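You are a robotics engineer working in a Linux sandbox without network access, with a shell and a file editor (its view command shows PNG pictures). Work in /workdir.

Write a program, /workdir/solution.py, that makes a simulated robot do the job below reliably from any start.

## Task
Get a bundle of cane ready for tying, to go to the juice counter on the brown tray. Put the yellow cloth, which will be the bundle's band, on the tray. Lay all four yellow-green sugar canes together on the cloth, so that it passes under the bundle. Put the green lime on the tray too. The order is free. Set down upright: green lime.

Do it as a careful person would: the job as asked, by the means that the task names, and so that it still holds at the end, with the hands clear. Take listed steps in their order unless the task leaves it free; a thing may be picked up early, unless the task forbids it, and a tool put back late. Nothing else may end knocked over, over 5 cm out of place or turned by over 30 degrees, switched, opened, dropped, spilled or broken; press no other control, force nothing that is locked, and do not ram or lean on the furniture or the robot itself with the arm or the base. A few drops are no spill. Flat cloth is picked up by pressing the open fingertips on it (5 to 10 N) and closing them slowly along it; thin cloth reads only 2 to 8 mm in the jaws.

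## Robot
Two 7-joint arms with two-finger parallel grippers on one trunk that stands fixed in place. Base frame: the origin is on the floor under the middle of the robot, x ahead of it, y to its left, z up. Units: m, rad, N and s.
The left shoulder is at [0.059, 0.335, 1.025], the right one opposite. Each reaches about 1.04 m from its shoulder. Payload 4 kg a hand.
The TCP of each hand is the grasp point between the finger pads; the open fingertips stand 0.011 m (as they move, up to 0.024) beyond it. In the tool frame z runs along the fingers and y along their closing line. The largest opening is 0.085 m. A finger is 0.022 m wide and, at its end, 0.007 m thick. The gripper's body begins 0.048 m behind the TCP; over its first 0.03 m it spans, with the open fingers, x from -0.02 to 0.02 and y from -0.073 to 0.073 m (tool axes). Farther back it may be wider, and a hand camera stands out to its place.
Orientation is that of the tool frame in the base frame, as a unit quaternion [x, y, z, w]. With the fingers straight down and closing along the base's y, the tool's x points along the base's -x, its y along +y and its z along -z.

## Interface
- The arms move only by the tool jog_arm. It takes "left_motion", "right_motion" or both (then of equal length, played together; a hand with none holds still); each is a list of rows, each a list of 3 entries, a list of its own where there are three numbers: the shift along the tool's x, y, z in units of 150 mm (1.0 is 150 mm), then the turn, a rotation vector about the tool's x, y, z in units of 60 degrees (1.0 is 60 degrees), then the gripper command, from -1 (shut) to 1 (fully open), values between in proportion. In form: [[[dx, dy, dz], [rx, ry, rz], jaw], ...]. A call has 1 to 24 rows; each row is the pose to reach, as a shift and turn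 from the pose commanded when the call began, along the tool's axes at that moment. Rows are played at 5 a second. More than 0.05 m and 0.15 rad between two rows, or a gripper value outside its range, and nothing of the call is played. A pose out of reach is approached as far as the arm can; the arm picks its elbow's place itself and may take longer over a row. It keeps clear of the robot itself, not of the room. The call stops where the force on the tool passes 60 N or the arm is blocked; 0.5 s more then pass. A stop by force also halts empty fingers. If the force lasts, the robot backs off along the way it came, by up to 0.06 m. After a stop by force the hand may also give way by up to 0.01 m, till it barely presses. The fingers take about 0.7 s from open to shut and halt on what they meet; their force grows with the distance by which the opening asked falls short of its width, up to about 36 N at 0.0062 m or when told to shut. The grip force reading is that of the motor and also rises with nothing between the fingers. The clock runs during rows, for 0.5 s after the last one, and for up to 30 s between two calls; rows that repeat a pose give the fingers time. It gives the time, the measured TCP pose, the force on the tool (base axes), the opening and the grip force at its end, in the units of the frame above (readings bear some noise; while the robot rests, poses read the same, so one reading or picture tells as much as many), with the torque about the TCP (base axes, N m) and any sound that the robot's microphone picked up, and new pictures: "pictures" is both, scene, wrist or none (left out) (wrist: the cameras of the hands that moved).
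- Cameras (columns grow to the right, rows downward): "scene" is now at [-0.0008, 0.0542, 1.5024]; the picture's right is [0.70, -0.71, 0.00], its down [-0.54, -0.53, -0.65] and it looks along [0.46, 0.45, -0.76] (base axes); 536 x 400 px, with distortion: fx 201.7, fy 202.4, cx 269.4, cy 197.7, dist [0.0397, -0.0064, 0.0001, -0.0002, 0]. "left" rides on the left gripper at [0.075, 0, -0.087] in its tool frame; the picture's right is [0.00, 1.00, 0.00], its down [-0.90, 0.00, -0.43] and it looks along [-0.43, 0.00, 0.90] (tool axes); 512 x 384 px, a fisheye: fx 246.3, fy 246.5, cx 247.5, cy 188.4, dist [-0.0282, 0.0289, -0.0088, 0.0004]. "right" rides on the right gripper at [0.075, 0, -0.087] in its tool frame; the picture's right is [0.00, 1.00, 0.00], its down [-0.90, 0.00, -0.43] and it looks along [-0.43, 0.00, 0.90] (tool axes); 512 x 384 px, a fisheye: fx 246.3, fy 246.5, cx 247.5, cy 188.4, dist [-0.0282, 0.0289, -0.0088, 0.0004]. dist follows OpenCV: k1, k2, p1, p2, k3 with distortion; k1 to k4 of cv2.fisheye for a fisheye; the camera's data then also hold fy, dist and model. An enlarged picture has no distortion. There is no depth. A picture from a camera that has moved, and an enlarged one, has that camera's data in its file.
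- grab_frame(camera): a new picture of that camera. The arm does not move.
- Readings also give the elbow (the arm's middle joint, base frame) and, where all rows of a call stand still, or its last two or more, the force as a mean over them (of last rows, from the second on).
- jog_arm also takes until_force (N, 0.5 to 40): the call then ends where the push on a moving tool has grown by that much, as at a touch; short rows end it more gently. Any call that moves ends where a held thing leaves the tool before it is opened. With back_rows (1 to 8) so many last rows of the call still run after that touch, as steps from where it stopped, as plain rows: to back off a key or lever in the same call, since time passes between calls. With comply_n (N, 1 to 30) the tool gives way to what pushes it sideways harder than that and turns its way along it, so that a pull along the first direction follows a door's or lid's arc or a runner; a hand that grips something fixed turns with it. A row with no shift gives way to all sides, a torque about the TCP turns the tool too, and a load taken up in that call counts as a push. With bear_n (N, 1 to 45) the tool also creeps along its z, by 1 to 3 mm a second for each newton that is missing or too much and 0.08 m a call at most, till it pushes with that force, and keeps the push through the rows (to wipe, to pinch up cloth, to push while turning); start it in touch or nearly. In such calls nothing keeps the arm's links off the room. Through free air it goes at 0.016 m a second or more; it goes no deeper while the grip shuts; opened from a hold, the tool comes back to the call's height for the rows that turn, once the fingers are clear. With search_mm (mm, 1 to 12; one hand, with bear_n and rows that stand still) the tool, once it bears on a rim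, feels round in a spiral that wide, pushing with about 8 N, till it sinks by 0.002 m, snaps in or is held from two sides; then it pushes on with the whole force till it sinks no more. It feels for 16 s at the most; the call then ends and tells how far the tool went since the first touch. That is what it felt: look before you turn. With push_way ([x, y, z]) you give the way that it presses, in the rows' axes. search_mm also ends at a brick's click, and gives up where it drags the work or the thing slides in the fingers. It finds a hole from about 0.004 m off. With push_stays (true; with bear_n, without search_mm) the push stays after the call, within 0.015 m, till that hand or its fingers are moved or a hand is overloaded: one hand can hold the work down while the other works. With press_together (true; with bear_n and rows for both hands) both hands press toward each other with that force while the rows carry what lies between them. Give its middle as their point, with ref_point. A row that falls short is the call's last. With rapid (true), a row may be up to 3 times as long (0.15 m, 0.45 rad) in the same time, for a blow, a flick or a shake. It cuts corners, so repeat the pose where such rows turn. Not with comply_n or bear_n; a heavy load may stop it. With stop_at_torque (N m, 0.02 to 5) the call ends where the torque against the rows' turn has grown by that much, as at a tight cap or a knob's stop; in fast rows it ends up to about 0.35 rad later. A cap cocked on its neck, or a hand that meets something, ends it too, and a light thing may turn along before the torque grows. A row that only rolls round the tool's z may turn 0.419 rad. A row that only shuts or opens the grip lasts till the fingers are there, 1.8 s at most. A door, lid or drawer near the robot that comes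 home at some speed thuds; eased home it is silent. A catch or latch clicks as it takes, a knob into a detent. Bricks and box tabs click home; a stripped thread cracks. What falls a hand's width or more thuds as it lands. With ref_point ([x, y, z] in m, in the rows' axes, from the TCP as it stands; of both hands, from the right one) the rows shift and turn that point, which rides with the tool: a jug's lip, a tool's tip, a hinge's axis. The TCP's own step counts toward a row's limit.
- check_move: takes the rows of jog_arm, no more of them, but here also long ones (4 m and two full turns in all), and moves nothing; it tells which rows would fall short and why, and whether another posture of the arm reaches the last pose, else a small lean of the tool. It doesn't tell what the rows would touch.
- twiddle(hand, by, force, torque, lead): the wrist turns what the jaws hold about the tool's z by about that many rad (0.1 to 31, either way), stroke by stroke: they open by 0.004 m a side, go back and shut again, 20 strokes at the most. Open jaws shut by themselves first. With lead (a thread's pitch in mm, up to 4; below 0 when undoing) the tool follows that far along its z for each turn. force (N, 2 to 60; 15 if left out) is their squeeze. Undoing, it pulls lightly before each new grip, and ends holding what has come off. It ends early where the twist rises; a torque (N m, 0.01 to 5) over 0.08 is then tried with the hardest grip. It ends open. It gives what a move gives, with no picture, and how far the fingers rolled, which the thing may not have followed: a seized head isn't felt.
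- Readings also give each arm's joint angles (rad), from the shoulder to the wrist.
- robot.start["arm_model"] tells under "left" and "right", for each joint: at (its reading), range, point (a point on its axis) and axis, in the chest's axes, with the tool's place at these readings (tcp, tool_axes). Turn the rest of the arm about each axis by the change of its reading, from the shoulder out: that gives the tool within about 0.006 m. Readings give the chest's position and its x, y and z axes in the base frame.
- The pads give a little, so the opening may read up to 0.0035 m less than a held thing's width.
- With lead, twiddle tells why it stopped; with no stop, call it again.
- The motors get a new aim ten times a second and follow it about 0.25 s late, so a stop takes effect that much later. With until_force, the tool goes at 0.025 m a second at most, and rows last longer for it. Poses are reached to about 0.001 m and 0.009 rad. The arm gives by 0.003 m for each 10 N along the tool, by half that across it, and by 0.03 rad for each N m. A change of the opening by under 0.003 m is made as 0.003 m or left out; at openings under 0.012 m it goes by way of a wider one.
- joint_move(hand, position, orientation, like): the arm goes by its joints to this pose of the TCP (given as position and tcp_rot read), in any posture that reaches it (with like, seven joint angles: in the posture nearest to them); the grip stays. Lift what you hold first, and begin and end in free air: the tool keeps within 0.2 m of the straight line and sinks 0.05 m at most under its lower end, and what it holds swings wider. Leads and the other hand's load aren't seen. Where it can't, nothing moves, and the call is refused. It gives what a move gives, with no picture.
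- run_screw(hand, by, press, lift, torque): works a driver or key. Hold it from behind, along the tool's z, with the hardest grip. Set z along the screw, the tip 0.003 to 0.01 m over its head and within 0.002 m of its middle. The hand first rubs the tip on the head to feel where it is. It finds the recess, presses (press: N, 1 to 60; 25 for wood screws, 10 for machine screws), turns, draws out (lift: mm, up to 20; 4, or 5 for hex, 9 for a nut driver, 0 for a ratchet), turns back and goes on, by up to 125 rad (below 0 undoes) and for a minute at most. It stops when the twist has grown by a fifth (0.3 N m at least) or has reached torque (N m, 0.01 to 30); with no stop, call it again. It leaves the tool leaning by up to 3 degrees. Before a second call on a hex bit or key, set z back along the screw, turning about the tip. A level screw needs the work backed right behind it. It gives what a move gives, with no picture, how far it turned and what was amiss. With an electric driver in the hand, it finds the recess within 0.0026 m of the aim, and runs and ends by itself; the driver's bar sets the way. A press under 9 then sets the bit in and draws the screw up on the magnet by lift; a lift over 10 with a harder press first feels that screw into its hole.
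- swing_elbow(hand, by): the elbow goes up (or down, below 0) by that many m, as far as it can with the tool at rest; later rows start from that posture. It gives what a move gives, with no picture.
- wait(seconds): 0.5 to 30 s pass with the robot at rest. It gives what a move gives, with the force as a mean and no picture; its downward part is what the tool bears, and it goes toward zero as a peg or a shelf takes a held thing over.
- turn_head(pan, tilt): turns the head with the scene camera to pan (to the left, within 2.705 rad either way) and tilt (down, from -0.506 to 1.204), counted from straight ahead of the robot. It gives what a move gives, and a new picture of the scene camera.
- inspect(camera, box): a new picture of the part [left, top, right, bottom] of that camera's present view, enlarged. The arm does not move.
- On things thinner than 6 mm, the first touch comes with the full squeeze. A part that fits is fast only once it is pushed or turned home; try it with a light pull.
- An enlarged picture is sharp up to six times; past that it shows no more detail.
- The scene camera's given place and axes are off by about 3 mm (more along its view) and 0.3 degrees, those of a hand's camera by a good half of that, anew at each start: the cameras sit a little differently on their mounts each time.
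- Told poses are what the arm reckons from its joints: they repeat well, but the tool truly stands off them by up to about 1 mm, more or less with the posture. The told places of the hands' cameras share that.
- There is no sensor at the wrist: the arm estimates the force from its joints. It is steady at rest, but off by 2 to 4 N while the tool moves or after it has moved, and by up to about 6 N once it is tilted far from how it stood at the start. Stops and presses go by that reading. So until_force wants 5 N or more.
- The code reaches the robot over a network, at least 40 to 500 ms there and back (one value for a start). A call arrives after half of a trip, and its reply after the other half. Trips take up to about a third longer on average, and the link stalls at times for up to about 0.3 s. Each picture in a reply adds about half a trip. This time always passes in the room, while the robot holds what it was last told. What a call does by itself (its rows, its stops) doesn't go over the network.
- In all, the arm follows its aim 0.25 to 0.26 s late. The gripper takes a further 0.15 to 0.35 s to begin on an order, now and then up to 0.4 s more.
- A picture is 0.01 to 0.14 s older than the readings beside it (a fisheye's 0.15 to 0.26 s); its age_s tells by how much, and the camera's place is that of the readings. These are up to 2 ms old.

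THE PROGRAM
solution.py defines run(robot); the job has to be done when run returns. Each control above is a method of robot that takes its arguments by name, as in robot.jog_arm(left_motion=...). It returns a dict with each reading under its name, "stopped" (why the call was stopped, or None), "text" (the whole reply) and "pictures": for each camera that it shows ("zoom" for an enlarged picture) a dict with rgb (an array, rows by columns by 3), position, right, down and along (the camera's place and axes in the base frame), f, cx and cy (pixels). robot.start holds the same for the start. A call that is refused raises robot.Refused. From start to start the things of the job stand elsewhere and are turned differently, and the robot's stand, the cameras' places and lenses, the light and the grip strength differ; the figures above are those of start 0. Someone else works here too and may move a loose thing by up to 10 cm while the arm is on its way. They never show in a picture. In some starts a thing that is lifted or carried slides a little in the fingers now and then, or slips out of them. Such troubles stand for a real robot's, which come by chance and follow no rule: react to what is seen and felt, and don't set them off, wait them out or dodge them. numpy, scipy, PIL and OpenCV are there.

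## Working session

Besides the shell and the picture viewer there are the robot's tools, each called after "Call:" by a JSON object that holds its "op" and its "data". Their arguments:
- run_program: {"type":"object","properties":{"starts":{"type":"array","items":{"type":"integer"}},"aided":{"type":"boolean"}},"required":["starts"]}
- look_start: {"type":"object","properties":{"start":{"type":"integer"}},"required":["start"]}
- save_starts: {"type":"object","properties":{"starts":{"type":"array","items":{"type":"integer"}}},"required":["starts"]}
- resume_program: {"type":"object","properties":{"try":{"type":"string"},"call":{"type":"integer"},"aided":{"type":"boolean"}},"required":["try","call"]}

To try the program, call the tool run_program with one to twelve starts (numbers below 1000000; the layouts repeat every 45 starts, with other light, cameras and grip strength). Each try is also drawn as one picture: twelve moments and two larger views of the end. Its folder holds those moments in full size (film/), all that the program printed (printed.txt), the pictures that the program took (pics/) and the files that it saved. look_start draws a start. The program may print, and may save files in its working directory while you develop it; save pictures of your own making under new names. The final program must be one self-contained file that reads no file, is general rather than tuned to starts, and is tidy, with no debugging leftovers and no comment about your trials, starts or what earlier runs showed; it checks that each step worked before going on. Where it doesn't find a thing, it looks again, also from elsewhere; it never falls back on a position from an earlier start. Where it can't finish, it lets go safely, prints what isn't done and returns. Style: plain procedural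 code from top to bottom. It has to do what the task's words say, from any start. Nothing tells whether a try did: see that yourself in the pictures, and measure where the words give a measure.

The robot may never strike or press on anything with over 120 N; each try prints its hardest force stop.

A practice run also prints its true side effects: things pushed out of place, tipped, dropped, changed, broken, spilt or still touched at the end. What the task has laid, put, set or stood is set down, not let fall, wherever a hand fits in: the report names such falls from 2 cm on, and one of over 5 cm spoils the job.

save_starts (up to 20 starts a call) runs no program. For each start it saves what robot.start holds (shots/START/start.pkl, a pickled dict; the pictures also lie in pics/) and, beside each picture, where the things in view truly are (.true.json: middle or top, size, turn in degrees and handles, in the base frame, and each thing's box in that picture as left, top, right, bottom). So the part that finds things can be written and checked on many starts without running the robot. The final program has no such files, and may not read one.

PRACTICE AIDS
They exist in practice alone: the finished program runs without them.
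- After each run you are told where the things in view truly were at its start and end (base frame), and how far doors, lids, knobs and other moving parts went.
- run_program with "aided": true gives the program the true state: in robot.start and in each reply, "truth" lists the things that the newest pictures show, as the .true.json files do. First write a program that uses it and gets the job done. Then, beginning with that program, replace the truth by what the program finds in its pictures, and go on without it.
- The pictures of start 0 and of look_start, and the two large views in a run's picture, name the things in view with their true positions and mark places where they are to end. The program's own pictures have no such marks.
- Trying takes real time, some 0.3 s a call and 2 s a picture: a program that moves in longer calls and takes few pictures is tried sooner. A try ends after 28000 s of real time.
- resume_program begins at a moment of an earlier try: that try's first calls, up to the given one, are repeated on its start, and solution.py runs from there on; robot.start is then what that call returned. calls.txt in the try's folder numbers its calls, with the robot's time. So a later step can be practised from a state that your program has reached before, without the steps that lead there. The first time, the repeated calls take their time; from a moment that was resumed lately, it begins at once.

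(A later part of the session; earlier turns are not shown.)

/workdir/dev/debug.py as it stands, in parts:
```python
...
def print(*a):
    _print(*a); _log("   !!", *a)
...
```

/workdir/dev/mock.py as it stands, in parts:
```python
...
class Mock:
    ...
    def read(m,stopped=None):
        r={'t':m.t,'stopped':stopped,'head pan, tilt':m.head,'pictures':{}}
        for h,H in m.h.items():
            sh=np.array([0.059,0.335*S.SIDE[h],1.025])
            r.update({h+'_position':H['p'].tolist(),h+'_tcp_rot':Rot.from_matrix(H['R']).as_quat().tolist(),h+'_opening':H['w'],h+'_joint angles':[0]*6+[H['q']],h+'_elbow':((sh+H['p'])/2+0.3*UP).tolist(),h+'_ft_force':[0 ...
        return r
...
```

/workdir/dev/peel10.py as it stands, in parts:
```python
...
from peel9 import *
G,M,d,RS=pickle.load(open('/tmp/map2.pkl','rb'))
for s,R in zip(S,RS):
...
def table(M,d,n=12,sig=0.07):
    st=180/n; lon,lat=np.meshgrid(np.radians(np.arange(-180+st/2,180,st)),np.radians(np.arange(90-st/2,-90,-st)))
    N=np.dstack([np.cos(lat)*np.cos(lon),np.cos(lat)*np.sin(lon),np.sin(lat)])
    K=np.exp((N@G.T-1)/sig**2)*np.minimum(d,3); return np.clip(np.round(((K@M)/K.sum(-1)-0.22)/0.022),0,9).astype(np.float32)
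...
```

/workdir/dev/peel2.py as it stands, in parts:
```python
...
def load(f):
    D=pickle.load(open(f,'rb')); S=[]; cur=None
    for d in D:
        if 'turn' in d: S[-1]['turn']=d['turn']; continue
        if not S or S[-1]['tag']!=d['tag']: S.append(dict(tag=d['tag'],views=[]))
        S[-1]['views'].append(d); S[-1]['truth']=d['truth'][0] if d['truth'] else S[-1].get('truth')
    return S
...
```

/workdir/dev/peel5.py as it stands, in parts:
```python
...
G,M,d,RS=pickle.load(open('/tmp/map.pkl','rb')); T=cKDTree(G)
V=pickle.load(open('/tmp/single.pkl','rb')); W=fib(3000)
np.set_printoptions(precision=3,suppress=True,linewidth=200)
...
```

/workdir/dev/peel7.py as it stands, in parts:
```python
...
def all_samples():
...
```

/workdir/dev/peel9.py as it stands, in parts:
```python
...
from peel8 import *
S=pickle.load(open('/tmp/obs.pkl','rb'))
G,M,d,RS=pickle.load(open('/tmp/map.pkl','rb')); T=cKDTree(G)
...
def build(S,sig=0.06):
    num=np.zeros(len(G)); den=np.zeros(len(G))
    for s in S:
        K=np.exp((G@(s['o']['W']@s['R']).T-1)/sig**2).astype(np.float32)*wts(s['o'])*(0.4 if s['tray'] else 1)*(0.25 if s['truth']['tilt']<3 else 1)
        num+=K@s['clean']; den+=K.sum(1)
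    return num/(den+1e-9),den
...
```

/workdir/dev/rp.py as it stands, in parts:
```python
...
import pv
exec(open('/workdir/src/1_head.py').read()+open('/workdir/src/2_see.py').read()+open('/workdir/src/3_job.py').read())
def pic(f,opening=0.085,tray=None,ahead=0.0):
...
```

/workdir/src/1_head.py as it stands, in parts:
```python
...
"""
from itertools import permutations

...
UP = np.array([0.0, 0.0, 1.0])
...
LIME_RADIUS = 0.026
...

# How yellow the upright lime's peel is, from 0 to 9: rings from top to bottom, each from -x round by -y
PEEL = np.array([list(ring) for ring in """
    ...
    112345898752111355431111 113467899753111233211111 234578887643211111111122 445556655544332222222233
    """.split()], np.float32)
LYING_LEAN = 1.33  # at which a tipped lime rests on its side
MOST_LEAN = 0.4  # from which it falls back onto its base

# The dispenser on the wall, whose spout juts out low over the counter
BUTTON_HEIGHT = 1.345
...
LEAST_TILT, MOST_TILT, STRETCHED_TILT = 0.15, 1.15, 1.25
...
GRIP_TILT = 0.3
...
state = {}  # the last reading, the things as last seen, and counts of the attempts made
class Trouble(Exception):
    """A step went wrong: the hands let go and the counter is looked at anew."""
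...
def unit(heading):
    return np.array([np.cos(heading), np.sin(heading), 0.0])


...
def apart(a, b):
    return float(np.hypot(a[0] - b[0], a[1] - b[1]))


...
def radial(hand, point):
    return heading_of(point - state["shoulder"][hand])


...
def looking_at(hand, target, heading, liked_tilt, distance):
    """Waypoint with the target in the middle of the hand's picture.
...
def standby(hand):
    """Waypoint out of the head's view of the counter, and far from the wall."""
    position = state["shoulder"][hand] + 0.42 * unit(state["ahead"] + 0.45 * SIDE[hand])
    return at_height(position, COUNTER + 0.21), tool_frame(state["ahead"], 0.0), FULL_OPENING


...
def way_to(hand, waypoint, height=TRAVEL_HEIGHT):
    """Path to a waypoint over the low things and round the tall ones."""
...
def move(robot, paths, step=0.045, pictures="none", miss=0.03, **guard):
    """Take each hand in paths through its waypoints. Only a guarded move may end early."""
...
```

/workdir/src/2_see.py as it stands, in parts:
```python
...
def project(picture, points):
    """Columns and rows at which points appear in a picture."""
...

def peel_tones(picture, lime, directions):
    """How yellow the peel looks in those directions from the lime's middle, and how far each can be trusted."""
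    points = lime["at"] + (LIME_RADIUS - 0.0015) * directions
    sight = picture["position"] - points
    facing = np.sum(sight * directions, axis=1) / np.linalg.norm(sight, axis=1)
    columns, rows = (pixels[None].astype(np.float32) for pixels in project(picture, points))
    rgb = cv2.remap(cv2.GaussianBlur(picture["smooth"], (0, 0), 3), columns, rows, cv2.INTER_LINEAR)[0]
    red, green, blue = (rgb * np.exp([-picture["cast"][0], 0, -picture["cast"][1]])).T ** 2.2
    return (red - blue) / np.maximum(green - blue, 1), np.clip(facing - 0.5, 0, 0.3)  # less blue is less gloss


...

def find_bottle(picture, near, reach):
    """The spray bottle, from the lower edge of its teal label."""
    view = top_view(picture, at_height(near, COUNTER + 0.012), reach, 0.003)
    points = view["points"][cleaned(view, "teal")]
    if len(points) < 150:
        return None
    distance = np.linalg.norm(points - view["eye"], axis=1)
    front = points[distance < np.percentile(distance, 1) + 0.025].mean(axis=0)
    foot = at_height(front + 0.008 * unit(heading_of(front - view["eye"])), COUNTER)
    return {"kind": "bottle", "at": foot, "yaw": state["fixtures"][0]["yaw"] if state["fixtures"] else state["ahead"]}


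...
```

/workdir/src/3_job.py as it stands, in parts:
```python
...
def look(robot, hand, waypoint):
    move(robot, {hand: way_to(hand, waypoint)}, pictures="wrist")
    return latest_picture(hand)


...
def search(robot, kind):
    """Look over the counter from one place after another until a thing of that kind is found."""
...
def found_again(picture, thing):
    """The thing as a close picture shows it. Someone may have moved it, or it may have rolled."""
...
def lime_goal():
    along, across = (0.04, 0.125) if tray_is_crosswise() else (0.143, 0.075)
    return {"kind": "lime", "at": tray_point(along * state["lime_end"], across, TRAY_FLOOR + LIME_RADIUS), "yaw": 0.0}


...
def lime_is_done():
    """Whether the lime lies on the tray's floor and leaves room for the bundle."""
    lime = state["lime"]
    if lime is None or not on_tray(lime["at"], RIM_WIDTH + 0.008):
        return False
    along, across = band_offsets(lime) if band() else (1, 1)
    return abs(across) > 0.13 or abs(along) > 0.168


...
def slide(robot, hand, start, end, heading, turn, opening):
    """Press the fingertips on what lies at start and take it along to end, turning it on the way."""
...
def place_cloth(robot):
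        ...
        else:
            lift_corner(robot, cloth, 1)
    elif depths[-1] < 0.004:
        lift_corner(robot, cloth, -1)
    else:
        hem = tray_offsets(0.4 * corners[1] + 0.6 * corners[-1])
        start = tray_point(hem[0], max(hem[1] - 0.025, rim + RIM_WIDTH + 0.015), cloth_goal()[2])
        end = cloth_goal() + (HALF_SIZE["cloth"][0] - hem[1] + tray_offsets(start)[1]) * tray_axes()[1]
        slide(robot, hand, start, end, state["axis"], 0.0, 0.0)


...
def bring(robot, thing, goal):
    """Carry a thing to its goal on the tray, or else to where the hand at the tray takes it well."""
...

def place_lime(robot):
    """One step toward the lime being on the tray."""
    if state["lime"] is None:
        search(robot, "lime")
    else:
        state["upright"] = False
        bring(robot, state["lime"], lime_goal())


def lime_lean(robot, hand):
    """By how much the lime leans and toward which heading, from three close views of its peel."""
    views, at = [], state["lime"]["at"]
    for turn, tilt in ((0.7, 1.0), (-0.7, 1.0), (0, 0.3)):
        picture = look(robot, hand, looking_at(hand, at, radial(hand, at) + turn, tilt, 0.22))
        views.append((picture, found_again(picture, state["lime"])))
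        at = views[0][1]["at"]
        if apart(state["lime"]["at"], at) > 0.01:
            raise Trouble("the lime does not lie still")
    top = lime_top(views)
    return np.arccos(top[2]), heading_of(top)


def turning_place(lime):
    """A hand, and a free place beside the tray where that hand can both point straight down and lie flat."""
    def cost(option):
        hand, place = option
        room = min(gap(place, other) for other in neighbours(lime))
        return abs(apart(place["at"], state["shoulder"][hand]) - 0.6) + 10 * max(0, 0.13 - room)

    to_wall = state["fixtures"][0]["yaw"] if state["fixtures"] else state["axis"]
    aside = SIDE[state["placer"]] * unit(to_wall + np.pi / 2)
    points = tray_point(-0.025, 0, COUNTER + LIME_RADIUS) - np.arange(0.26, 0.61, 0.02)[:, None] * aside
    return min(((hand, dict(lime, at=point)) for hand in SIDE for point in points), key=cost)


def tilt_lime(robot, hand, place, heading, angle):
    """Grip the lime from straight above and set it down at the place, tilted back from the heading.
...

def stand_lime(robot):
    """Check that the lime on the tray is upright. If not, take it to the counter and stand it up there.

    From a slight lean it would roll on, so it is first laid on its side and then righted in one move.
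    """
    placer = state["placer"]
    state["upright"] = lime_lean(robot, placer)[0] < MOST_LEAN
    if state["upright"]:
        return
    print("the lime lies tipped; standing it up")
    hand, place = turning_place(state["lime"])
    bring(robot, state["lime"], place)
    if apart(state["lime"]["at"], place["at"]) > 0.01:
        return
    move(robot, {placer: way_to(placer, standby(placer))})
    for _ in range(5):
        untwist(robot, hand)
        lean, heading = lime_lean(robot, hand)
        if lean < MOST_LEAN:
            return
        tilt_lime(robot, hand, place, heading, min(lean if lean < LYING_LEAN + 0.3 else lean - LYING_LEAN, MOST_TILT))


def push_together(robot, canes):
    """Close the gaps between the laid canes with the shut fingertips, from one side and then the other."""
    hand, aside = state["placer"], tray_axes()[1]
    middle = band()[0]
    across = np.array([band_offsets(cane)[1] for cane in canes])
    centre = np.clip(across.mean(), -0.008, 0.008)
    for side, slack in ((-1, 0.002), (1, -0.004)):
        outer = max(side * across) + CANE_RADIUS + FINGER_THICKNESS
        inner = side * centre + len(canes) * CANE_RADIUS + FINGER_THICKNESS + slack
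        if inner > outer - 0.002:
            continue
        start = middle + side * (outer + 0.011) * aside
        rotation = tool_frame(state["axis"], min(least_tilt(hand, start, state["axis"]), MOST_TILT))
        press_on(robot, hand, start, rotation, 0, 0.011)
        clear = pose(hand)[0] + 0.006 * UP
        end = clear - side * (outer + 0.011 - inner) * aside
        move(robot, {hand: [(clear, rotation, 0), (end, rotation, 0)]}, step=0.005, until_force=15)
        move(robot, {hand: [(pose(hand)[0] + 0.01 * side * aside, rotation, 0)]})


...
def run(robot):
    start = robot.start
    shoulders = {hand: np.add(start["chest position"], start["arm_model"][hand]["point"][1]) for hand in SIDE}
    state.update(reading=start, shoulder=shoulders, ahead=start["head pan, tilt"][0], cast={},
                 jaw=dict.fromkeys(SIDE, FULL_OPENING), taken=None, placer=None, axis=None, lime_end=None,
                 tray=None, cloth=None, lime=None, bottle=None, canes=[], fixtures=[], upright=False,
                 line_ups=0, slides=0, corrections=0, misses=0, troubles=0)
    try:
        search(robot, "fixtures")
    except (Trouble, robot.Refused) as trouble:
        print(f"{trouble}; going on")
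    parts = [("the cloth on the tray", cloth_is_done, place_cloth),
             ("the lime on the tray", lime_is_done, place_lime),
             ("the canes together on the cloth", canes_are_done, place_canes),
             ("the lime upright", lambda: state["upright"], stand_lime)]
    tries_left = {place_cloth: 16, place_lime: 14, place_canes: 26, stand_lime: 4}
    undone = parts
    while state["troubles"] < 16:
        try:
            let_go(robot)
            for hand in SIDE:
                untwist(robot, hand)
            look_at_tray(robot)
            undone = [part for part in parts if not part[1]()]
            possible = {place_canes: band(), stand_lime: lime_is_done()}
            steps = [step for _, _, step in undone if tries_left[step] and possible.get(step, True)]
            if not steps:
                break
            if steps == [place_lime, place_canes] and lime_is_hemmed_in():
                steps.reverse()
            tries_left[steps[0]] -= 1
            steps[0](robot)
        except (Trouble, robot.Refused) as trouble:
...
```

```bash
cd /workdir && grep -h "keeps its" runs/035_*/printed.txt | sort | uniq -c; grep -B8 -A2 "keeps its" runs/035_start235/log.txt | grep -v "# " | cut -c1-180 | head -40; echo; grep -v "# lead" runs/035_start227/log.txt | cut -c1-260 | head -60
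```

```text
      5 the left arm keeps its posture: it found no way there; nothing moved
192 555.5 look<lime_lean l p=[0.59, 0.518, 1.008] w=0.0851 F=[-1.4, -0.8, 0.8] q=[-0.2, 0.6, 0.8, 1.9, 1.6, -1.4, -0.9] 
193 558.4 look<lime_lean l p=[0.65, 0.478, 1.041] w=0.0851 F=[1.1, -0.3, 0.7] q=[0.4, 0.9, 1.5, 1.3, 2.1, -1.5, -2.5] 
   !! LEAN 3 toward 45, tray, truly 0
194 561.1 untwist<run l p=[0.411, 0.57, 1.111] w=0.0851 F=[0.1, -0.1, 0.1] q=[0.3, 0.6, 1.6, 1.4, 2.5, -1.8, -2.1] 
195 563.8 untwist<run<run l p=[0.411, 0.57, 1.11] w=0.0851 F=[-0.2, -0.6, 0.1] q=[-0.1, 0.3, 0.7, 1.4, 3.0, -1.6, -2.5] 
   !! the left arm keeps its posture: it found no way there; nothing moved
196 566.5 look_at_tray<g l p=[0.588, 0.354, 1.13] w=0.0851 F=[0.3, 0.4, 0.5] q=[0.6, 0.4, 1.1, 1.3, 2.6, -1.4, -2.7] 

/workdir/runs/035_start227
1 5.4 search<run l p=[0.475, 0.422, 1.11] w=0.0852 F=[-1.5, -2.0, -0.5] q=[0.5, 0.4, 1.0, 1.4, -0.3, 1.6, 0.8] r p=[0.386, -0.601, 1.11] w=0.0852 F=[-2.0, 0.4, 1.5] q=[-0.5, 0.3, 0.3, 1.3, -0.1, 1.5, 0.5] 
2 6.7 search<run<run 
   @ C[0.598, -0.176, 0.901] yNone tNone 1.0 T[0.873, 0.134, 0.904] y47.0 tNone  K[0.559, -0.361, 0.914] y-135.0 t90  K[0.513, -0.407, 0.914] y-135.0 t90  K[0.467, -0.453, 0.914] y-135.0 t90  K[0.424, -0.495, 0.914] y-135.0 t90  L[0.805, -0.544, 0.926] y12.0 t
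   # find_fixtures (0.615 -0.474 -45|0.00 0.00)
   # note_unknown T (0.870 0.132 -43|1.00 0.00) C (0.598 -0.174 42|0.98 0.02) area 0.99 L (0.802 -0.539 2|0.97 0.03) K (0.467 -0.449 -45|0.98 0.02) (0.558 -0.358 -45|0.98 0.02) (0.512 -0.403 -45|0.99 0.01) (0.424 -0.491 -45|0.99 0.01) band None B (0.873 -0.387
3 9.6 untwist<run l p=[0.475, 0.422, 1.11] w=0.0852 F=[-1.4, -2.0, -0.4] q=[0.5, 0.4, 1.0, 1.4, -0.3, 1.6, 0.8] 
4 10.9 untwist<run<run l p=[0.475, 0.422, 1.11] w=0.0852 F=[-0.8, -1.0, -1.0] q=[0.3, 0.3, 0.8, 1.4, -0.2, 1.6, 0.7] 
5 13.7 untwist<run<run l p=[0.475, 0.422, 1.11] w=0.0852 F=[-0.1, 0.1, -0.8] q=[-0.2, 0.3, 0.1, 1.3, -0.0, 1.5, 0.5] 
6 16.7 look_at_tray<g l p=[0.794, 0.203, 1.123] w=0.0852 F=[-0.7, -1.0, -0.7] q=[-0.0, 0.8, -0.2, 0.6, -0.3, 1.3, 0.7] 
   # look_at_tray T (0.873 0.134 -43|0.91 0.00) C (0.598 -0.174 42|0.98 0.02) area 0.99 L (0.802 -0.539 2|0.97 0.03) K (0.467 -0.449 -45|0.98 0.02) (0.558 -0.358 -45|0.98 0.02) (0.512 -0.403 -45|0.99 0.01) (0.424 -0.491 -45|0.99 0.01) band None B (0.873 -0.387
7 20.3 look<place_cloth l p=[0.552, -0.13, 1.09] w=0.0852 F=[-0.2, -1.4, 0.1] q=[0.7, 0.6, -0.0, 1.0, 0.0, 1.1, -0.0] 
   @ B[0.88, -0.385, 1.035] y-135.0 t0 
   # found_again (0.596 -0.177 43|0.97 0.02)
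8 22.6 press_on<slide l p=[0.594, -0.174, 0.95] w=0.0852 F=[-0.5, -0.3, 0.1] q=[0.7, 1.0, -0.1, 0.6, 0.0, 1.3, 0.2] 
9 25.1 feel_to<press_on l p=[0.594, -0.175, 0.914] w=0.0852 F=[-0.5, -1.2, 0.1] q=[0.7, 1.0, -0.1, 0.7, 0.0, 1.2, 0.3] row 10 (left hand): TOUCH 
10 28.1 slide<place_cloth l p=[0.662, -0.102, 0.914] w=0.0852 F=[-2.0, -0.7, 5.8] q=[0.6, 1.0, 0.0, 0.7, 0.0, 1.2, -0.1] 
11 31.3 look_at_tray<g l p=[0.798, 0.207, 1.117] w=0.0852 F=[-0.3, -1.5, 0.3] q=[-0.1, 0.8, -0.2, 0.6, -0.2, 1.3, 0.7] 
   @ C[0.666, -0.102, 0.901] yNone tNone 1.0
   # look_at_tray T (0.873 0.133 -43|0.91 0.00) C (0.667 -0.099 70|0.97 0.03) area 0.97 L (0.802 -0.539 2|0.97 0.03) K (0.467 -0.449 -45|0.98 0.02) (0.558 -0.358 -45|0.98 0.02) (0.512 -0.403 -45|0.99 0.01) (0.424 -0.491 -45|0.99 0.01) band None B (0.873 -0.387
12 34.5 look<place_cloth l p=[0.62, -0.057, 1.093] w=0.0852 F=[0.4, -0.5, -1.2] q=[0.5, 0.6, -0.1, 1.0, 0.0, 1.1, 0.2] 
   # found_again (0.665 -0.103 70|0.98 0.02)
13 36.7 look<lift_corner l p=[0.725, -0.002, 0.984] w=0.0852 F=[1.2, -0.2, 0.4] q=[0.2, 0.7, -0.3, 1.3, -0.2, 0.5, 0.5] 
   # found_again (0.664 -0.103 70|0.73 0.02)
14 38.8 press_on<lift_corner l p=[0.762, -0.037, 0.961] w=0.0201 F=[0.5, 0.2, 1.4] q=[0.3, 0.8, -0.2, 1.2, -0.1, 0.5, 0.5] 
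15 41.5 feel_to<press_on l p=[0.762, -0.037, 0.926] w=0.0201 F=[-1.3, -0.2, 1.0] q=[0.3, 0.9, -0.3, 1.2, -0.1, 0.4, 0.5] row 10 (left hand): TOUCH 
16 47.9 lift_corner<place_cloth l p=[0.766, -0.043, 0.926] w=0.0015 F=[-1.1, 0.5, 7.3] q=[0.3, 0.9, -0.3, 1.2, -0.1, 0.4, 0.5] 
17 51.9 lift_corner<place_cloth l p=[0.873, 0.044, 0.935] w=0.0015 F=[-0.1, -0.3, 0.5] q=[0.1, 1.1, -0.3, 0.7, -0.1, 0.8, 0.6] 
18 53.3 set_jaws<lift_corner<place_cloth l p=[0.873, 0.044, 0.935] w=0.0348 F=[0.0, -0.2, 0.6] q=[0.1, 1.1, -0.3, 0.7, -0.1, 0.8, 0.6] 
19 55.9 look_at_tray<g l p=[0.797, 0.204, 1.122] w=0.0852 F=[0.0, -1.5, 1.0] q=[-0.1, 0.8, -0.3, 0.6, -0.1, 1.3, 0.7] 
   @ C[0.794, -0.022, 0.906] yNone tNone 0.99
   # look_at_tray T (0.874 0.134 -42|0.75 0.00) C (0.795 -0.019 80|0.92 0.07) area 0.93 L (0.802 -0.539 2|0.97 0.03) K (0.467 -0.449 -45|0.98 0.02) (0.558 -0.358 -45|0.98 0.02) (0.512 -0.403 -45|0.99 0.01) (0.424 -0.491 -45|0.99 0.01) band None B (0.873 -0.387
20 58.5 look<place_cloth l p=[0.744, 0.024, 1.092] w=0.0852 F=[-0.2, -0.4, 1.0] q=[0.3, 0.8, -0.2, 0.6, -0.0, 1.3, 0.4] 
   # found_again (0.794 -0.021 78|0.96 0.04)
21 61.3 press_on<slide l p=[0.758, 0.084, 0.963] w=0.0000 F=[1.6, 0.0, 1.3] q=[-0.3, 0.9, -0.8, 1.5, -0.3, 0.1, 1.0] 
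22 63.8 feel_to<press_on l p=[0.759, 0.084, 0.928] w=0.0000 F=[-0.3, 0.8, 1.8] q=[-0.3, 0.9, -0.8, 1.6, -0.2, 0.0, 1.0] row 10 (left hand): TOUCH 
23 66.8 slide<place_cloth l p=[0.949, 0.181, 0.926] w=0.0000 F=[-0.5, 0.1, 2.9] q=[-0.2, 1.3, -0.7, 0.6, -0.1, 0.7, 1.0] 
24 69.5 look_at_tray<g l p=[0.796, 0.204, 1.12] w=0.0849 F=[-0.7, -1.4, 1.7] q=[-0.1, 0.8, -0.5, 0.6, -0.0, 1.3, 0.6] 
   @ C[0.833, 0.015, 0.906] yNone tNone 1.0 T[0.898, 0.146, 0.904] y46.0 tNone 
   # look_at_tray T (0.899 0.146 -44|0.71 0.00) C (0.834 0.017 61|0.94 0.06) area 0.96 L (0.802 -0.539 2|0.97 0.03) K (0.467 -0.449 -45|0.98 0.02) (0.558 -0.358 -45|0.98 0.02) (0.512 -0.403 -45|0.99 0.01) (0.424 -0.491 -45|0.99 0.01) band None B (0.873 -0.387 
25 71.9 look<place_cloth l p=[0.778, 0.07, 1.09] w=0.0849 F=[0.6, 0.4, 0.2] q=[0.1, 0.9, -0.4, 0.6, 0.1, 1.2, 0.4] 
   # found_again (0.834 0.017 61|0.94 0.05)
   !! that is out of reach; looking again
26 74.2 look_at_tray<g l p=[0.83, 0.254, 1.114] w=0.0849 F=[-2.1, -0.6, 0.6] q=[-0.2, 0.9, -0.5, 0.5, -0.1, 1.3, 0.8] 
   # look_at_tray T (0.898 0.145 -43|0.69 0.00) C (0.834 0.017 61|0.94 0.06) area 0.95 L (0.802 -0.539 2|0.97 0.03) K (0.467 -0.449 -45|0.98 0.02) (0.558 -0.358 -45|0.98 0.02) (0.512 -0.403 -45|0.99 0.01) (0.424 -0.491 -45|0.99 0.01) band None B (0.873 -0.387 
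27 76.8 look<place_cloth l p=[0.777, 0.07, 1.09] w=0.0849 F=[0.1, -1.7, -0.1] q=[0.1, 0.8, -0.4, 0.6, 0.0, 1.2, 0.4] 
   # found_again (0.833 0.016 61|0.94 0.05)
   !! that is out of reach; looking again
28 78.8 look_at_tray<g l p=[0.8, 0.196, 1.122] w=0.0849 F=[-0.6, -0.1, 0.0] q=[-0.1, 0.8, -0.4, 0.6, -0.0, 1.3, 0.6] 
   # look_at_tray T (0.898 0.147 -43|0.70 0.00) C (0.834 0.018 61|0.94 0.06) area 0.95 L (0.802 -0.539 2|0.97 0.03) K (0.467 -0.449 -45|0.98 0.02) (0.558 -0.358 -45|0.98 0.02) (0.512 -0.403 -45|0.99 0.01) (0.424 -0.491 -45|0.99 0.01) band None B (0.873 -0.387 
29 81.0 look<place_cloth l p=[0.777, 0.071, 1.089] w=0.0849 F=[0.4, -0.1, 1.1] q=[0.1, 0.9, -0.4, 0.6, 0.1, 1.2, 0.4] 
   # found_again (0.833 0.016 61|0.94 0.05)
   !! that is out of reach; looking again
30 83.1 look_at_tray<g l p=[0.816, 0.223, 1.119] w=0.0849 F=[0.6, 0.7, 1.4] q=[-0.1, 0.9, -0.5, 0.5, -0.0, 1.3, 0.7] 
   # look_at_tray T (0.898 0.146 -43|0.69 0.00) C (0.834 0.018 61|0.94 0.06) area 0.95 L (0.802 -0.539 2|0.97 0.03) K (0.467 -0.449 -45|0.98 0.02) (0.558 -0.358 -45|0.98 0.02) (0.512 -0.403 -45|0.99 0.01) (0.424 -0.491 -45|0.99 0.01) band None B (0.873 -0.387 
31 85.5 look<place_cloth l p=[0.777, 0.071, 1.09] w=0.0849 F=[-0.4, -0.7, 0.6] q=[0.1, 0.8, -0.4, 0.6, 0.1, 1.2, 0.4] 
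   # found_again (0.833 0.017 61|0.94 0.05)
   !! that is out of reach; looking again
32 87.9 look_at_tray<g l p=[0.828, 0.254, 1.114] w=0.0849 F=[0.0, 0.5, 1.2] q=[-0.2, 0.9, -0.5, 0.5, -0.1, 1.2, 0.7] 
   # look_at_tray T (0.898 0.146 -43|0.69 0.00) C (0.834 0.018 61|0.94 0.06) area 0.95 L (0.802 -0.539 2|0.97 0.03) K (0.467 -0.449 -45|0.98 0.02) (0.558 -0.358 -45|0.98 0.02) (0.512 -0.403 -45|0.99 0.01) (0.424 -0.491 -45|0.99 0.01) band None B (0.873 -0.387 
```

```bash
cd /workdir && ls runs/035_start227/pics | head -20; cat dev/mont.py; cd runs/035_start227/pics; python3 - <<'E'
import cv2,glob,numpy as np
fs=sorted(glob.glob('*_left.png'))
print(fs[:14])
E
```

```text
000_left.json
000_left.png
000_right.json
000_right.png
000_scene.json
000_scene.png
003_scene.json
003_scene.png
008_left.json
008_left.png
009_left.json
009_left.png
015_left.json
015_left.png
016_left.json
016_left.png
018_left.json
018_left.png
027_left.json
027_left.png
import sys,cv2,numpy as np
def mont(files,out,cols=3,scale=1.0,label=True):
    ims=[]
    for f in files:
        im=cv2.imread(f) if isinstance(f,str) else f
        if scale!=1: im=cv2.resize(im,None,fx=scale,fy=scale,interpolation=cv2.INTER_AREA if scale<1 else cv2.INTER_CUBIC)
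        if label and isinstance(f,str): cv2.putText(im,f[-34:],(3,12),0,0.4,(255,0,255),1)
        ims.append(im)
    h=max(i.shape[0] for i in ims);w=max(i.shape[1] for i in ims)
    rows=(len(ims)+cols-1)//cols
    M=np.zeros((rows*h,cols*w,3),np.uint8)
    for k,i in enumerate(ims):
        M[k//cols*h:k//cols*h+i.shape[0],k%cols*w:k%cols*w+i.shape[1]]=i
    cv2.imwrite(out,M)
if __name__=='__main__':
    mont(sys.argv[4:],sys.argv[1],int(sys.argv[2]),float(sys.argv[3]))
['000_left.png', '008_left.png', '009_left.png', '015_left.png', '016_left.png', '018_left.png', '027_left.png', '028_left.png', '034_left.png', '036_left.png', '037_left.png', '038_left.png', '040_left.png', '041_left.png']
```

```bash
cd /workdir && python3 dev/mont.py /tmp/m.png 2 1.3 runs/035_start227/pics/027_left.png runs/035_start227/pics/028_left.png runs/035_start227/pics/034_left.png runs/035_start227/pics/036_left.png; grep -v "# lead" runs/035_start227/log.txt | cut -c1-200 | sed -n 61,100p | grep -v look_at_tray
```

```text
33 90.4 look<place_cloth l p=[0.777, 0.07, 1.09] w=0.0849 F=[0.2, 1.2, 1.1] q=[0.1, 0.8, -0.4, 0.6, 0.1, 1.2, 0.4] 
   # found_again (0.833 0.017 61|0.94 0.05)
34 93.2 press_on<slide l p=[0.831, 0.116, 0.961] w=0.0000 F=[1.1, 0.9, 0.9] q=[-0.4, 1.1, -1.0, 1.4, -0.0, 0.1, 1.0] 
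35 96.0 feel_to<press_on l p=[0.831, 0.116, 0.926] w=0.0000 F=[0.4, -0.5, 2.3] q=[-0.4, 1.2, -1.0, 1.4, 0.0, 0.0, 1.1] row 10 (left hand): TOUCH 
36 99.0 slide<place_cloth l p=[0.969, 0.197, 0.926] w=0.0000 F=[-1.6, 0.0, 3.4] q=[-0.3, 1.4, -1.0, 0.5, 0.1, 0.6, 1.1] 
37 103.2 untwist<run l p=[0.476, 0.423, 1.112] w=0.0852 F=[-1.0, -1.0, 0.5] q=[-0.6, 0.3, -0.6, 1.3, 0.2, 1.6, 0.3] 
38 104.9 untwist<run<run l p=[0.476, 0.423, 1.112] w=0.0852 F=[-1.5, -0.5, 0.1] q=[-0.4, 0.3, -0.2, 1.3, 0.1, 1.6, 0.4] 
39 106.3 untwist<run<run l p=[0.475, 0.422, 1.11] w=0.0852 F=[-1.9, -1.5, 0.7] q=[-0.2, 0.3, 0.0, 1.3, 0.0, 1.5, 0.5] 
   @ C[0.932, 0.109, 0.905] yNone tNone 1.0
41 112.0 press_on<slide l p=[0.923, 0.111, 0.956] w=0.0852 F=[0.5, -1.4, 0.8] q=[0.2, 1.1, 0.1, 0.5, -0.2, 0.8, 0.2] 
42 114.6 feel_to<press_on l p=[0.924, 0.112, 0.921] w=0.0852 F=[-0.3, -1.1, 2.7] q=[0.2, 1.1, 0.0, 0.6, -0.2, 0.7, 0.3] row 10 (left hand): TOUCH 
43 117.6 slide<place_cloth l p=[0.924, 0.116, 0.92] w=0.0852 F=[-0.5, -2.1, 5.9] q=[0.3, 1.1, 0.2, 0.6, -0.2, 0.7, -0.1] 
   @ C[0.933, 0.116, 0.905] yNone tNone 1.0
   # plan_carry right h=-0.97 t=0.56 s=1.3 room=0.016 (0.775 -0.123 0|0.00 0.00)
   # plan_carry left h=-0.78 t=1.06 s=0.8 room=0.148 (0.969 0.164 -43|0.00 0.00)
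45 125.0 bring<place_canes l p=[0.463, -0.263, 1.043] w=0.0852 F=[0.9, 1.3, 0.4] q=[1.4, 0.5, 0.5, 1.7, -0.6, -0.1, 0.3] 
   # found_again (0.557 -0.361 -45|0.99 0.01)
   # plan_carry left h=-0.78 t=1.06 s=0.8 room=0.146 (0.969 0.164 -43|0.00 0.00)
46 127.5 bring<place_canes l p=[0.512, -0.317, 0.969] w=0.0525 F=[-0.7, 0.0, 0.4] q=[1.2, 0.8, 0.3, 1.5, -0.5, -0.2, 0.2] 
   # found_again (0.558 -0.363 -45|0.82 0.03)
47 129.3 bring<place_canes l p=[0.513, -0.318, 0.969] w=0.0525 F=[-0.5, -0.7, 0.4] q=[1.2, 0.8, 0.3, 1.5, -0.5, -0.2, 0.2] 
48 132.6 feel_to<grasp l p=[0.54, -0.345, 0.934] w=0.0525 F=[0.6, -0.3, 2.5] q=[1.2, 0.9, 0.3, 1.4, -0.5, -0.2, 0.2] row 13 (left hand): TOUCH 
49 133.7 feel_to<grasp l p=[0.54, -0.344, 0.934] w=0.0525 F=[0.6, -0.5, 2.4] q=[1.2, 0.9, 0.3, 1.4, -0.5, -0.2, 0.2] row 3 (left hand): TOUCH p
   !! the fingers did not get round the cane; looking again
50 139.0 untwist<run l p=[0.473, 0.422, 1.104] w=0.0852 F=[-1.2, -1.5, 1.7] q=[0.3, 0.3, 0.7, 1.4, -0.2, 1.5, 0.7] 
51 140.8 untwist<run<run l p=[0.474, 0.423, 1.104] w=0.0852 F=[0.1, -1.1, 0.2] q=[-0.0, 0.3, 0.3, 1.4, -0.1, 1.5, 0.5] 
52 142.1 untwist<run<run l p=[0.474, 0.422, 1.11] w=0.0852 F=[-1.9, -0.6, 0.1] q=[-0.2, 0.3, 0.1, 1.3, -0.0, 1.5, 0.5] 
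   @ K[0.563, -0.365, 0.914] y-135.0 t90 
   # plan_carry right h=-0.97 t=0.56 s=1.3 room=0.016 (0.775 -0.123 0|0.00 0.00)
   # plan_carry left h=-0.78 t=1.06 s=0.8 room=0.145 (0.970 0.165 -44|0.00 0.00)
54 149.7 bring<place_canes l p=[0.459, -0.265, 1.042] w=0.0852 F=[1.8, 0.1, -0.1] q=[1.4, 0.6, 0.5, 1.7, -0.4, -0.1, 0.1] 
   # found_again (0.562 -0.365 -45|0.98 0.02)
   # plan_carry left h=-0.78 t=1.06 s=0.8 room=0.140 (0.970 0.165 -44|0.00 0.00)
55 152.2 bring<place_canes l p=[0.517, -0.321, 0.969] w=0.0525 F=[0.1, 0.8, 0.5] q=[1.2, 0.8, 0.3, 1.5, -0.4, -0.2, 0.1] 
```

View /tmp/m.png

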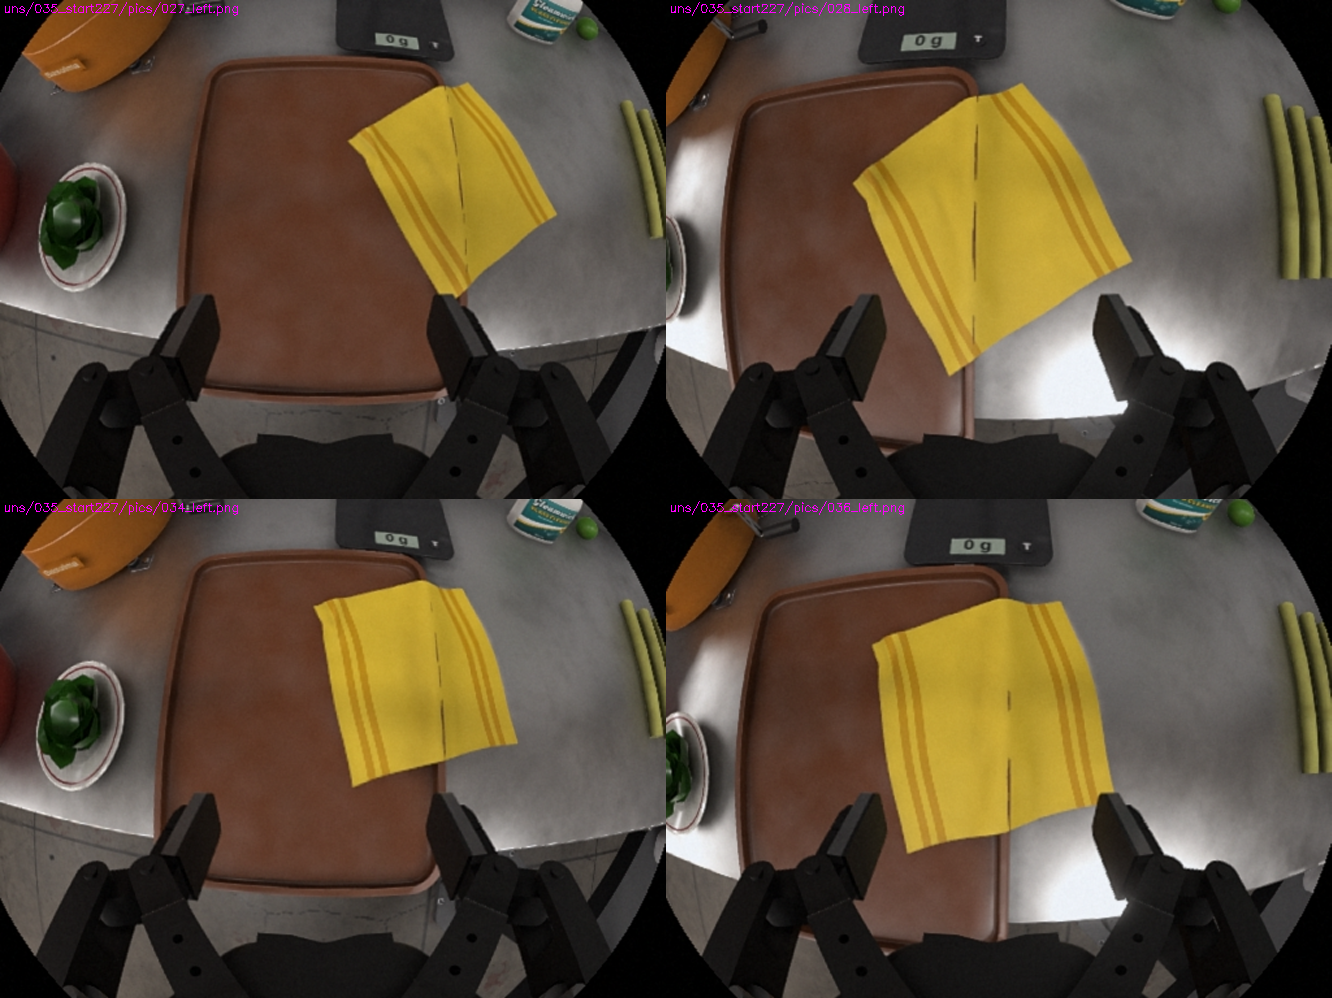

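```bash
cd /workdir && python3 - <<'E'
import re,glob,numpy as np
for f in sorted(glob.glob('runs/0[0-9]*/log.txt')):
    t=open(f).read()
    T=np.array([[float(a),float(b)] for a,b in re.findall(r'look_at_tray T \((\S+) (\S+) ',t)])
    if len(T)>1:
        d=np.linalg.norm(np.diff(T,axis=0),axis=1)
        if d.max()>0.008: print(f,np.round(d.max(),3),d.argmax(),T[0],T[-1])
E
grep -h "plan_carry" runs/02[6-9]*/log.txt runs/03[0-5]*/log.txt | grep -o "t=[0-9.]*" | sort | uniq -c | tail -22
```

```text
runs/021_start94/log.txt 0.188 10 [0.631 0.345] [0.47  0.828]
runs/021_start99/log.txt 0.217 8 [0.665 0.341] [0.618 0.671]
runs/035_start227/log.txt 0.028 2 [0.873 0.134] [0.897 0.145]
      4 t=0.72
      4 t=0.74
      7 t=0.76
      4 t=0.78
      3 t=0.80
     10 t=0.82
      4 t=0.84
     12 t=0.86
     10 t=0.88
      4 t=0.92
      2 t=0.94
      4 t=0.96
      3 t=0.98
      6 t=1.00
      8 t=1.04
     25 t=1.06
      4 t=1.08
      2 t=1.10
      3 t=1.12
      2 t=1.14
     17 t=1.15
      7 t=1.25
```

```bash
cd /workdir && cat > dev/peel11.py <<'E'
import sys; sys.path.insert(0,'dev')
from peel10 import *
TAB=table(*build(S),n=18,sig=0.05).astype(int)
rings=[''.join(map(str,r)) for r in TAB]
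print('\n'.join('    '+' '.join(rings[i:i+3]) for i in range(0,18,3)))
E
python3 dev/peel11.py > /tmp/tab.txt; cat /tmp/tab.txt
python3 - <<'E'
import re
p='/workdir/src/1_head.py'; s=open(p).read()
a=s.index("# How yellow the upright lime's peel is"); b=s.index("# The dispenser on the wall")
s=s[:a]+'''# The upright lime's peel, as red over green: rings from top to bottom, each from -x round by -y
PEEL = 0.22 + 0.022 * np.array([list(ring) for ring in """
'''+open('/tmp/tab.txt').read()+'''    """.split()], np.float32)
RESTING_LEANS = np.radians([0, 46, 76, 110, 147, 180])  # each on any of its eight sides
LYING_LEAN = RESTING_LEANS[2]

'''+s[b:]
open(p,'w').write(s)
p='/workdir/src/2_see.py'; s=open(p).read()
a=s.index("def peel_tones"); b=s.index("def find_bottle")
s=s[:a]+'''def peel_samples(picture, lime):
    """A row for each of many spots of the peel: its direction from the middle, tone, weight and tints.

    The tints are the ways in which the light, the mirrored tray and the background may shift the tones.
    """
    directions = Rotation.random(600, 0).apply(UP)
    sight = (picture["position"] - lime["at"]) / np.linalg.norm(picture["position"] - lime["at"])
    directions = directions[directions @ sight > 0.6]
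    facing = directions @ sight - 0.05
    points = lime["at"] + (LIME_RADIUS - 0.0015) * directions
    columns, rows = (pixels[None].astype(np.float32) for pixels in project(picture, points))
    rgb = cv2.remap(cv2.GaussianBlur(picture["smooth"], (0, 0), 3), columns, rows, cv2.INTER_LINEAR)[0]
    red, green, blue = (rgb * np.exp([-picture["cast"][0], 0, -picture["cast"][1]])).T ** 2.2
    red, green = red - blue, np.maximum(green - blue, 1)  # the blue is gloss
    mirrored = np.median(green) / green / (1 + np.exp((2 * facing * directions[:, 2] - sight[2]) / 0.15))
    return np.column_stack([directions, red / green, np.minimum(facing - 0.5, 0.3),
                            np.full_like(red, 7), 7 * blue / green, 22 * mirrored, 22 * (1 - facing)])


def lime_lean(samples):
    """By how much the lime leans and toward which heading, from the resting pose that best fits its peel."""
    poses = np.array(list(product(np.radians(np.arange(0, 360, 5)), RESTING_LEANS, np.pi / 8 * np.arange(1, 16, 2))))
    x, y, z = (samples[:, :3] @ Rotation.from_euler("ZYZ", poses).as_matrix()).astype(np.float32).T
    tones, weights, tints = samples[:, 3:4], samples[:, 4], samples[:, 5:]
    cell = np.pi / len(PEEL)
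    errors = tones - cv2.remap(np.hstack([PEEL, PEEL]), (np.arctan2(-y, -x) / cell - 0.5) % PEEL.shape[1],
                               np.arctan2(np.hypot(x, y), z) / cell - 0.5, cv2.INTER_LINEAR,
                               borderMode=cv2.BORDER_REPLICATE)
    noise = np.diag(weights.sum() / weights) + tints @ tints.T
    misfit = np.sum(errors * np.linalg.solve(noise, errors), axis=0)
    heading, lean, _ = poses[np.argmin(misfit * np.where(poses[:, 1] > 0, 1.2, 1))]  # upright is the likeliest
    return lean, heading


'''+s[b:]
open(p,'w').write(s)
p='/workdir/src/1_head.py'; s=open(p).read()
s=s.replace("from itertools import permutations","from itertools import permutations, product")
open(p,'w').write(s)
E
cat > dev/peel12.py <<'E'
import sys,time; sys.path.insert(0,'dev')
from peel7 import *
src=open('src/2_see.py').read(); a=src.index('def lime_lean'); b=src.index('def find_bottle')
exec(src[a:b].replace('return lean, heading','return lean, heading, poses, misfit'))
def run_one(views):
    t=time.time(); r=lime_lean(np.vstack([peel_samples(dict(P,smooth=cv2.GaussianBlur(P['rgb'].astype(np.float32),(0,0),0.6)),{'at':c}) for P,c in views])); return r,time.time()-t
S=all_samples(); RS=pickle.load(open('/tmp/map2.pkl','rb'))[3]; old=pickle.load(open('/tmp/obs.pkl','rb')); RS={o['name']:R for o,R in zip(old,RS)}
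for sel in ((0,1,2),(0,2),(1,2)):
    out=[]
    for s in S:
        (lean,head,poses,mis),dt=run_one([s['views'][i] for i in sel if i<len(s['views'])])
        R=RS.get(s['name']); top=np.cos(lean)*UP+np.sin(lean)*unit(head)
        err=np.degrees(np.arccos(np.clip(top@R[:,2],-1,1))) if R is not None else abs(np.degrees(lean)-s['truth']['tilt'])
        out.append((s['truth']['tilt'],err,np.sqrt(mis[poses[:,1]==0].min()/mis[poses[:,1]>0].min()),np.sqrt(mis.min())))
        if err>20: print('  wrong',s['name'],s['tray'],s['truth']['tilt'],np.degrees(lean),err)
    o=np.array(out); print(sel,len(o),'err med %.0f max %.0f; up ratio max %.2f tipped min %.2f; misfit max %.4f; %.2fs'%(np.median(o[:,1]),o[:,1].max(),o[o[:,0]<3,2].max(),o[o[:,0]>3,2].min(),o[:,3].max(),dt))
if len(sys.argv)>1:
  V=pickle.load(open('/tmp/single.pkl','rb')); out=[]
  for v in V:
    (lean,head,poses,mis),dt=run_one([(v['P'],v['c'])]); out.append((v['t'],np.degrees(lean),v['D'],v['tray'],np.sqrt(mis[poses[:,1]==0].min()/mis[poses[:,1]>0].min())))
  o=np.array(out)
  for tray in (0,1):
    for lo,hi in ((0,.2),(.2,.3),(.3,.45)):
        q=o[(o[:,3]==tray)&(o[:,2]>lo)&(o[:,2]<hi)]; print(tray,lo,hi,len(q),'wrong',(abs(q[:,0]-q[:,1])>20).sum(),'tipped',(q[:,0]>20).sum(), np.sort(q[q[:,0]<20,4])[-3:].round(2))
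E
python3 dev/peel12.py 1
```

```text
    222222222222222222222222222222222222 222222222222222222222222222222222222 333222211111222334433322222233333333
    544321111111223344444332222234445455 654321111111222334443332222344555555 654321111111112233332332223344444445
    554211111111111234322223333343333334 553211111112222345421123443332222223 332111111233223455321123454321111112
    221111113444445553211113455421111111 111111124666656642111113456532111111 111122335777776532111113556542111111
    111233445789877532111123555542111111 111234556899987542111123444432111111 112345567899987542111112233221111111
    223456678888876543211111222111111112 334456677777765443222221111111122222 444445555555544444333333332233333333
(0, 1, 2) 86 err med 1 max 7; up ratio max 0.78 tipped min 1.56; misfit max 0.0188; 0.08s
(0, 2) 86 err med 1 max 7; up ratio max 0.83 tipped min 1.49; misfit max 0.0164; 0.05s
  wrong 035_start228.6 True 76 76.0 145.88883254262385
(1, 2) 86 err med 1 max 146; up ratio max 0.82 tipped min 1.46; misfit max 0.0184; 0.06s
0 0 0.2 24 wrong 0 tipped 1 [0.93 1.01 1.03]
0 0.2 0.3 44 wrong 0 tipped 3 [0.88 0.89 1.  ]
0 0.3 0.45 27 wrong 2 tipped 0 [0.98 1.13 1.18]
1 0 0.2 0 wrong 0 tipped 0 []
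1 0.2 0.3 2 wrong 0 tipped 0 [0.71 0.75]
1 0.3 0.45 33 wrong 0 tipped 4 [0.96 0.97 0.99]
```

```bash
cd /workdir && python3 - <<'E'
p='/workdir/src/3_job.py'; s=open(p).read()
def rep(a,b,n=1):
    global s
    assert s.count(a)==n,(a,s.count(a)); s=s.replace(a,b)

# peel views and righting
a=s.index("def place_lime(robot):"); b=s.index("def turning_place(lime):")
s=s[:a]+'''def place_lime(robot):
    """One step toward the lime being on the tray."""
    if state["lime"] is None:
        search(robot, "lime")
    elif state["tipped"]:
        stand_lime(robot)
    else:
        state["checked"] = False
        bring(robot, state["lime"], lime_goal())


def look_at_peel(robot, hand):
    """The lime's lean and its heading, from close views that are taken from three sides."""
    samples, at = [], state["lime"]["at"]
    heading = radial(hand, at)
    for side in (np.pi, np.pi / 2, -np.pi / 2):
        picture = look(robot, hand, looking_at(hand, at + 0.11 * unit(heading + side), heading, GRIP_TILT, 0.19))
        lime = found_again(picture, state["lime"])
        if apart(lime["at"], at) > (0.01 if samples else 0.04):
            raise Trouble("the lime does not lie still")
        samples.append(peel_samples(picture, lime))
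        at = lime["at"]
    return lime_lean(np.vstack(samples))


def check_lime(robot):
    """See whether the lime on the tray is upright."""
    state["tipped"] = look_at_peel(robot, state["placer"])[0] > 0
    state["checked"] = not state["tipped"]
    if state["tipped"]:
        print("the lime lies tipped; standing it up")


'''+s[b:]
a=s.index("def stand_lime(robot):"); b=s.index("def push_together(robot, canes):")
s=s[:a]+'''def stand_lime(robot):
    """One step toward the tipped lime standing upright on the counter, where there is room to turn it.

    From a slight lean it would roll on, so it is first laid on its side and then righted in one move.
    """
    hand, place = turning_place(state["lime"])
    if apart(state["lime"]["at"], place["at"]) > 0.05:
        bring(robot, state["lime"], place)
        return
    move(robot, {state["placer"]: way_to(state["placer"], standby(state["placer"]))})
    lean, heading = look_at_peel(robot, hand)
    state["tipped"] = lean > 0
    if state["tipped"]:
        tilt_lime(robot, hand, place, heading, min(lean if lean <= LYING_LEAN else lean - LYING_LEAN, MOST_TILT))


'''+s[b:]
rep('''    """Whether the lime lies on the tray's floor and leaves room for the bundle."""
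    lime = state["lime"]
    if lime is None or not on_tray''','''    """Whether the lime rests on the tray's floor, leaves room for the bundle and was not seen tipped."""
    lime = state["lime"]
    if lime is None or state["tipped"] or not on_tray''')
rep('fixtures=[], upright=False,\n','fixtures=[], tipped=False, checked=False,\n')
rep('''("the lime upright", lambda: state["upright"], stand_lime)]
    tries_left = {place_cloth: 16, place_lime: 14, place_canes: 26, stand_lime: 4}''','''("the lime upright", lambda: state["checked"], check_lime)]
    tries_left = {place_cloth: 16, place_lime: 36, place_canes: 26, check_lime: 8}''')
rep("stand_lime: lime_is_done()}","check_lime: lime_is_done()}")

# hem slide
rep('slide(robot, hand, start, end, state["axis"], 0.0, 0.0)','slide(robot, hand, start, end, radial(hand, (start + end) / 2), 0.0, 0.0)')
open(p,'w').write(s)
E
grep -n "tilt_for\|least_tilt\|MOST_TILT" src/*.py
```

```text
src/1_head.py:59:LEAST_TILT, MOST_TILT, STRETCHED_TILT = 0.15, 1.15, 1.25
src/1_head.py:200:def least_tilt(hand, point, heading, lowest=LEAST_TILT):
src/1_head.py:202:    for tilt in np.arange(lowest, MOST_TILT, 0.02):
src/1_head.py:215:    for tilt in np.arange(0, MOST_TILT + 0.15, 0.03):
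src/3_job.py:220:    tilt = max(least_tilt(hand, start, heading - turn / 2), least_tilt(hand, end, heading + turn / 2))
src/3_job.py:221:    if tilt > MOST_TILT:
src/3_job.py:253:    tilt = max(least_tilt(hand, point + 0.02 * UP, heading) for point in (corner + inward, goal))
src/3_job.py:254:    if tilt > MOST_TILT:
src/3_job.py:320:def tilt_for(hand, thing):
src/3_job.py:321:    return least_tilt(hand, thing["at"], heading_for(hand, thing), GRIP_TILT)
src/3_job.py:327:    stretch = 0.07 * max(0, tilt - MOST_TILT)  # a flat hand holds higher up and nearer the tips
src/3_job.py:383:            places.append((sum(min(tilt_for(hand, place), 2) for hand in SIDE) + 0.3 * spread, place))
src/3_job.py:395:        options += [(hand, relay, max(tilt_for(placer, relay), tilt_for(placer, goal))) for hand in SIDE]
src/3_job.py:398:        needed = tilt_for(hand, end)
src/3_job.py:401:            least = max(least_tilt(hand, thing["at"], heading, GRIP_TILT), needed)
src/3_job.py:402:            tilts = [*np.arange(least, MOST_TILT, 0.1), MOST_TILT] if least < MOST_TILT else []
src/3_job.py:403:            if is_lime and not tilts and needed < MOST_TILT:
src/3_job.py:407:                cost = tilt + second_leg + 8 * cramped + 0.3 * abs(turn - liked) + 0.5 * (tilt > MOST_TILT)
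src/3_job.py:576:        tilt_lime(robot, hand, place, heading, min(lean if lean <= LYING_LEAN else lean - LYING_LEAN, MOST_TILT))
src/3_job.py:591:        rotation = tool_frame(state["axis"], min(least_tilt(hand, start, state["axis"]), MOST_TILT))
```

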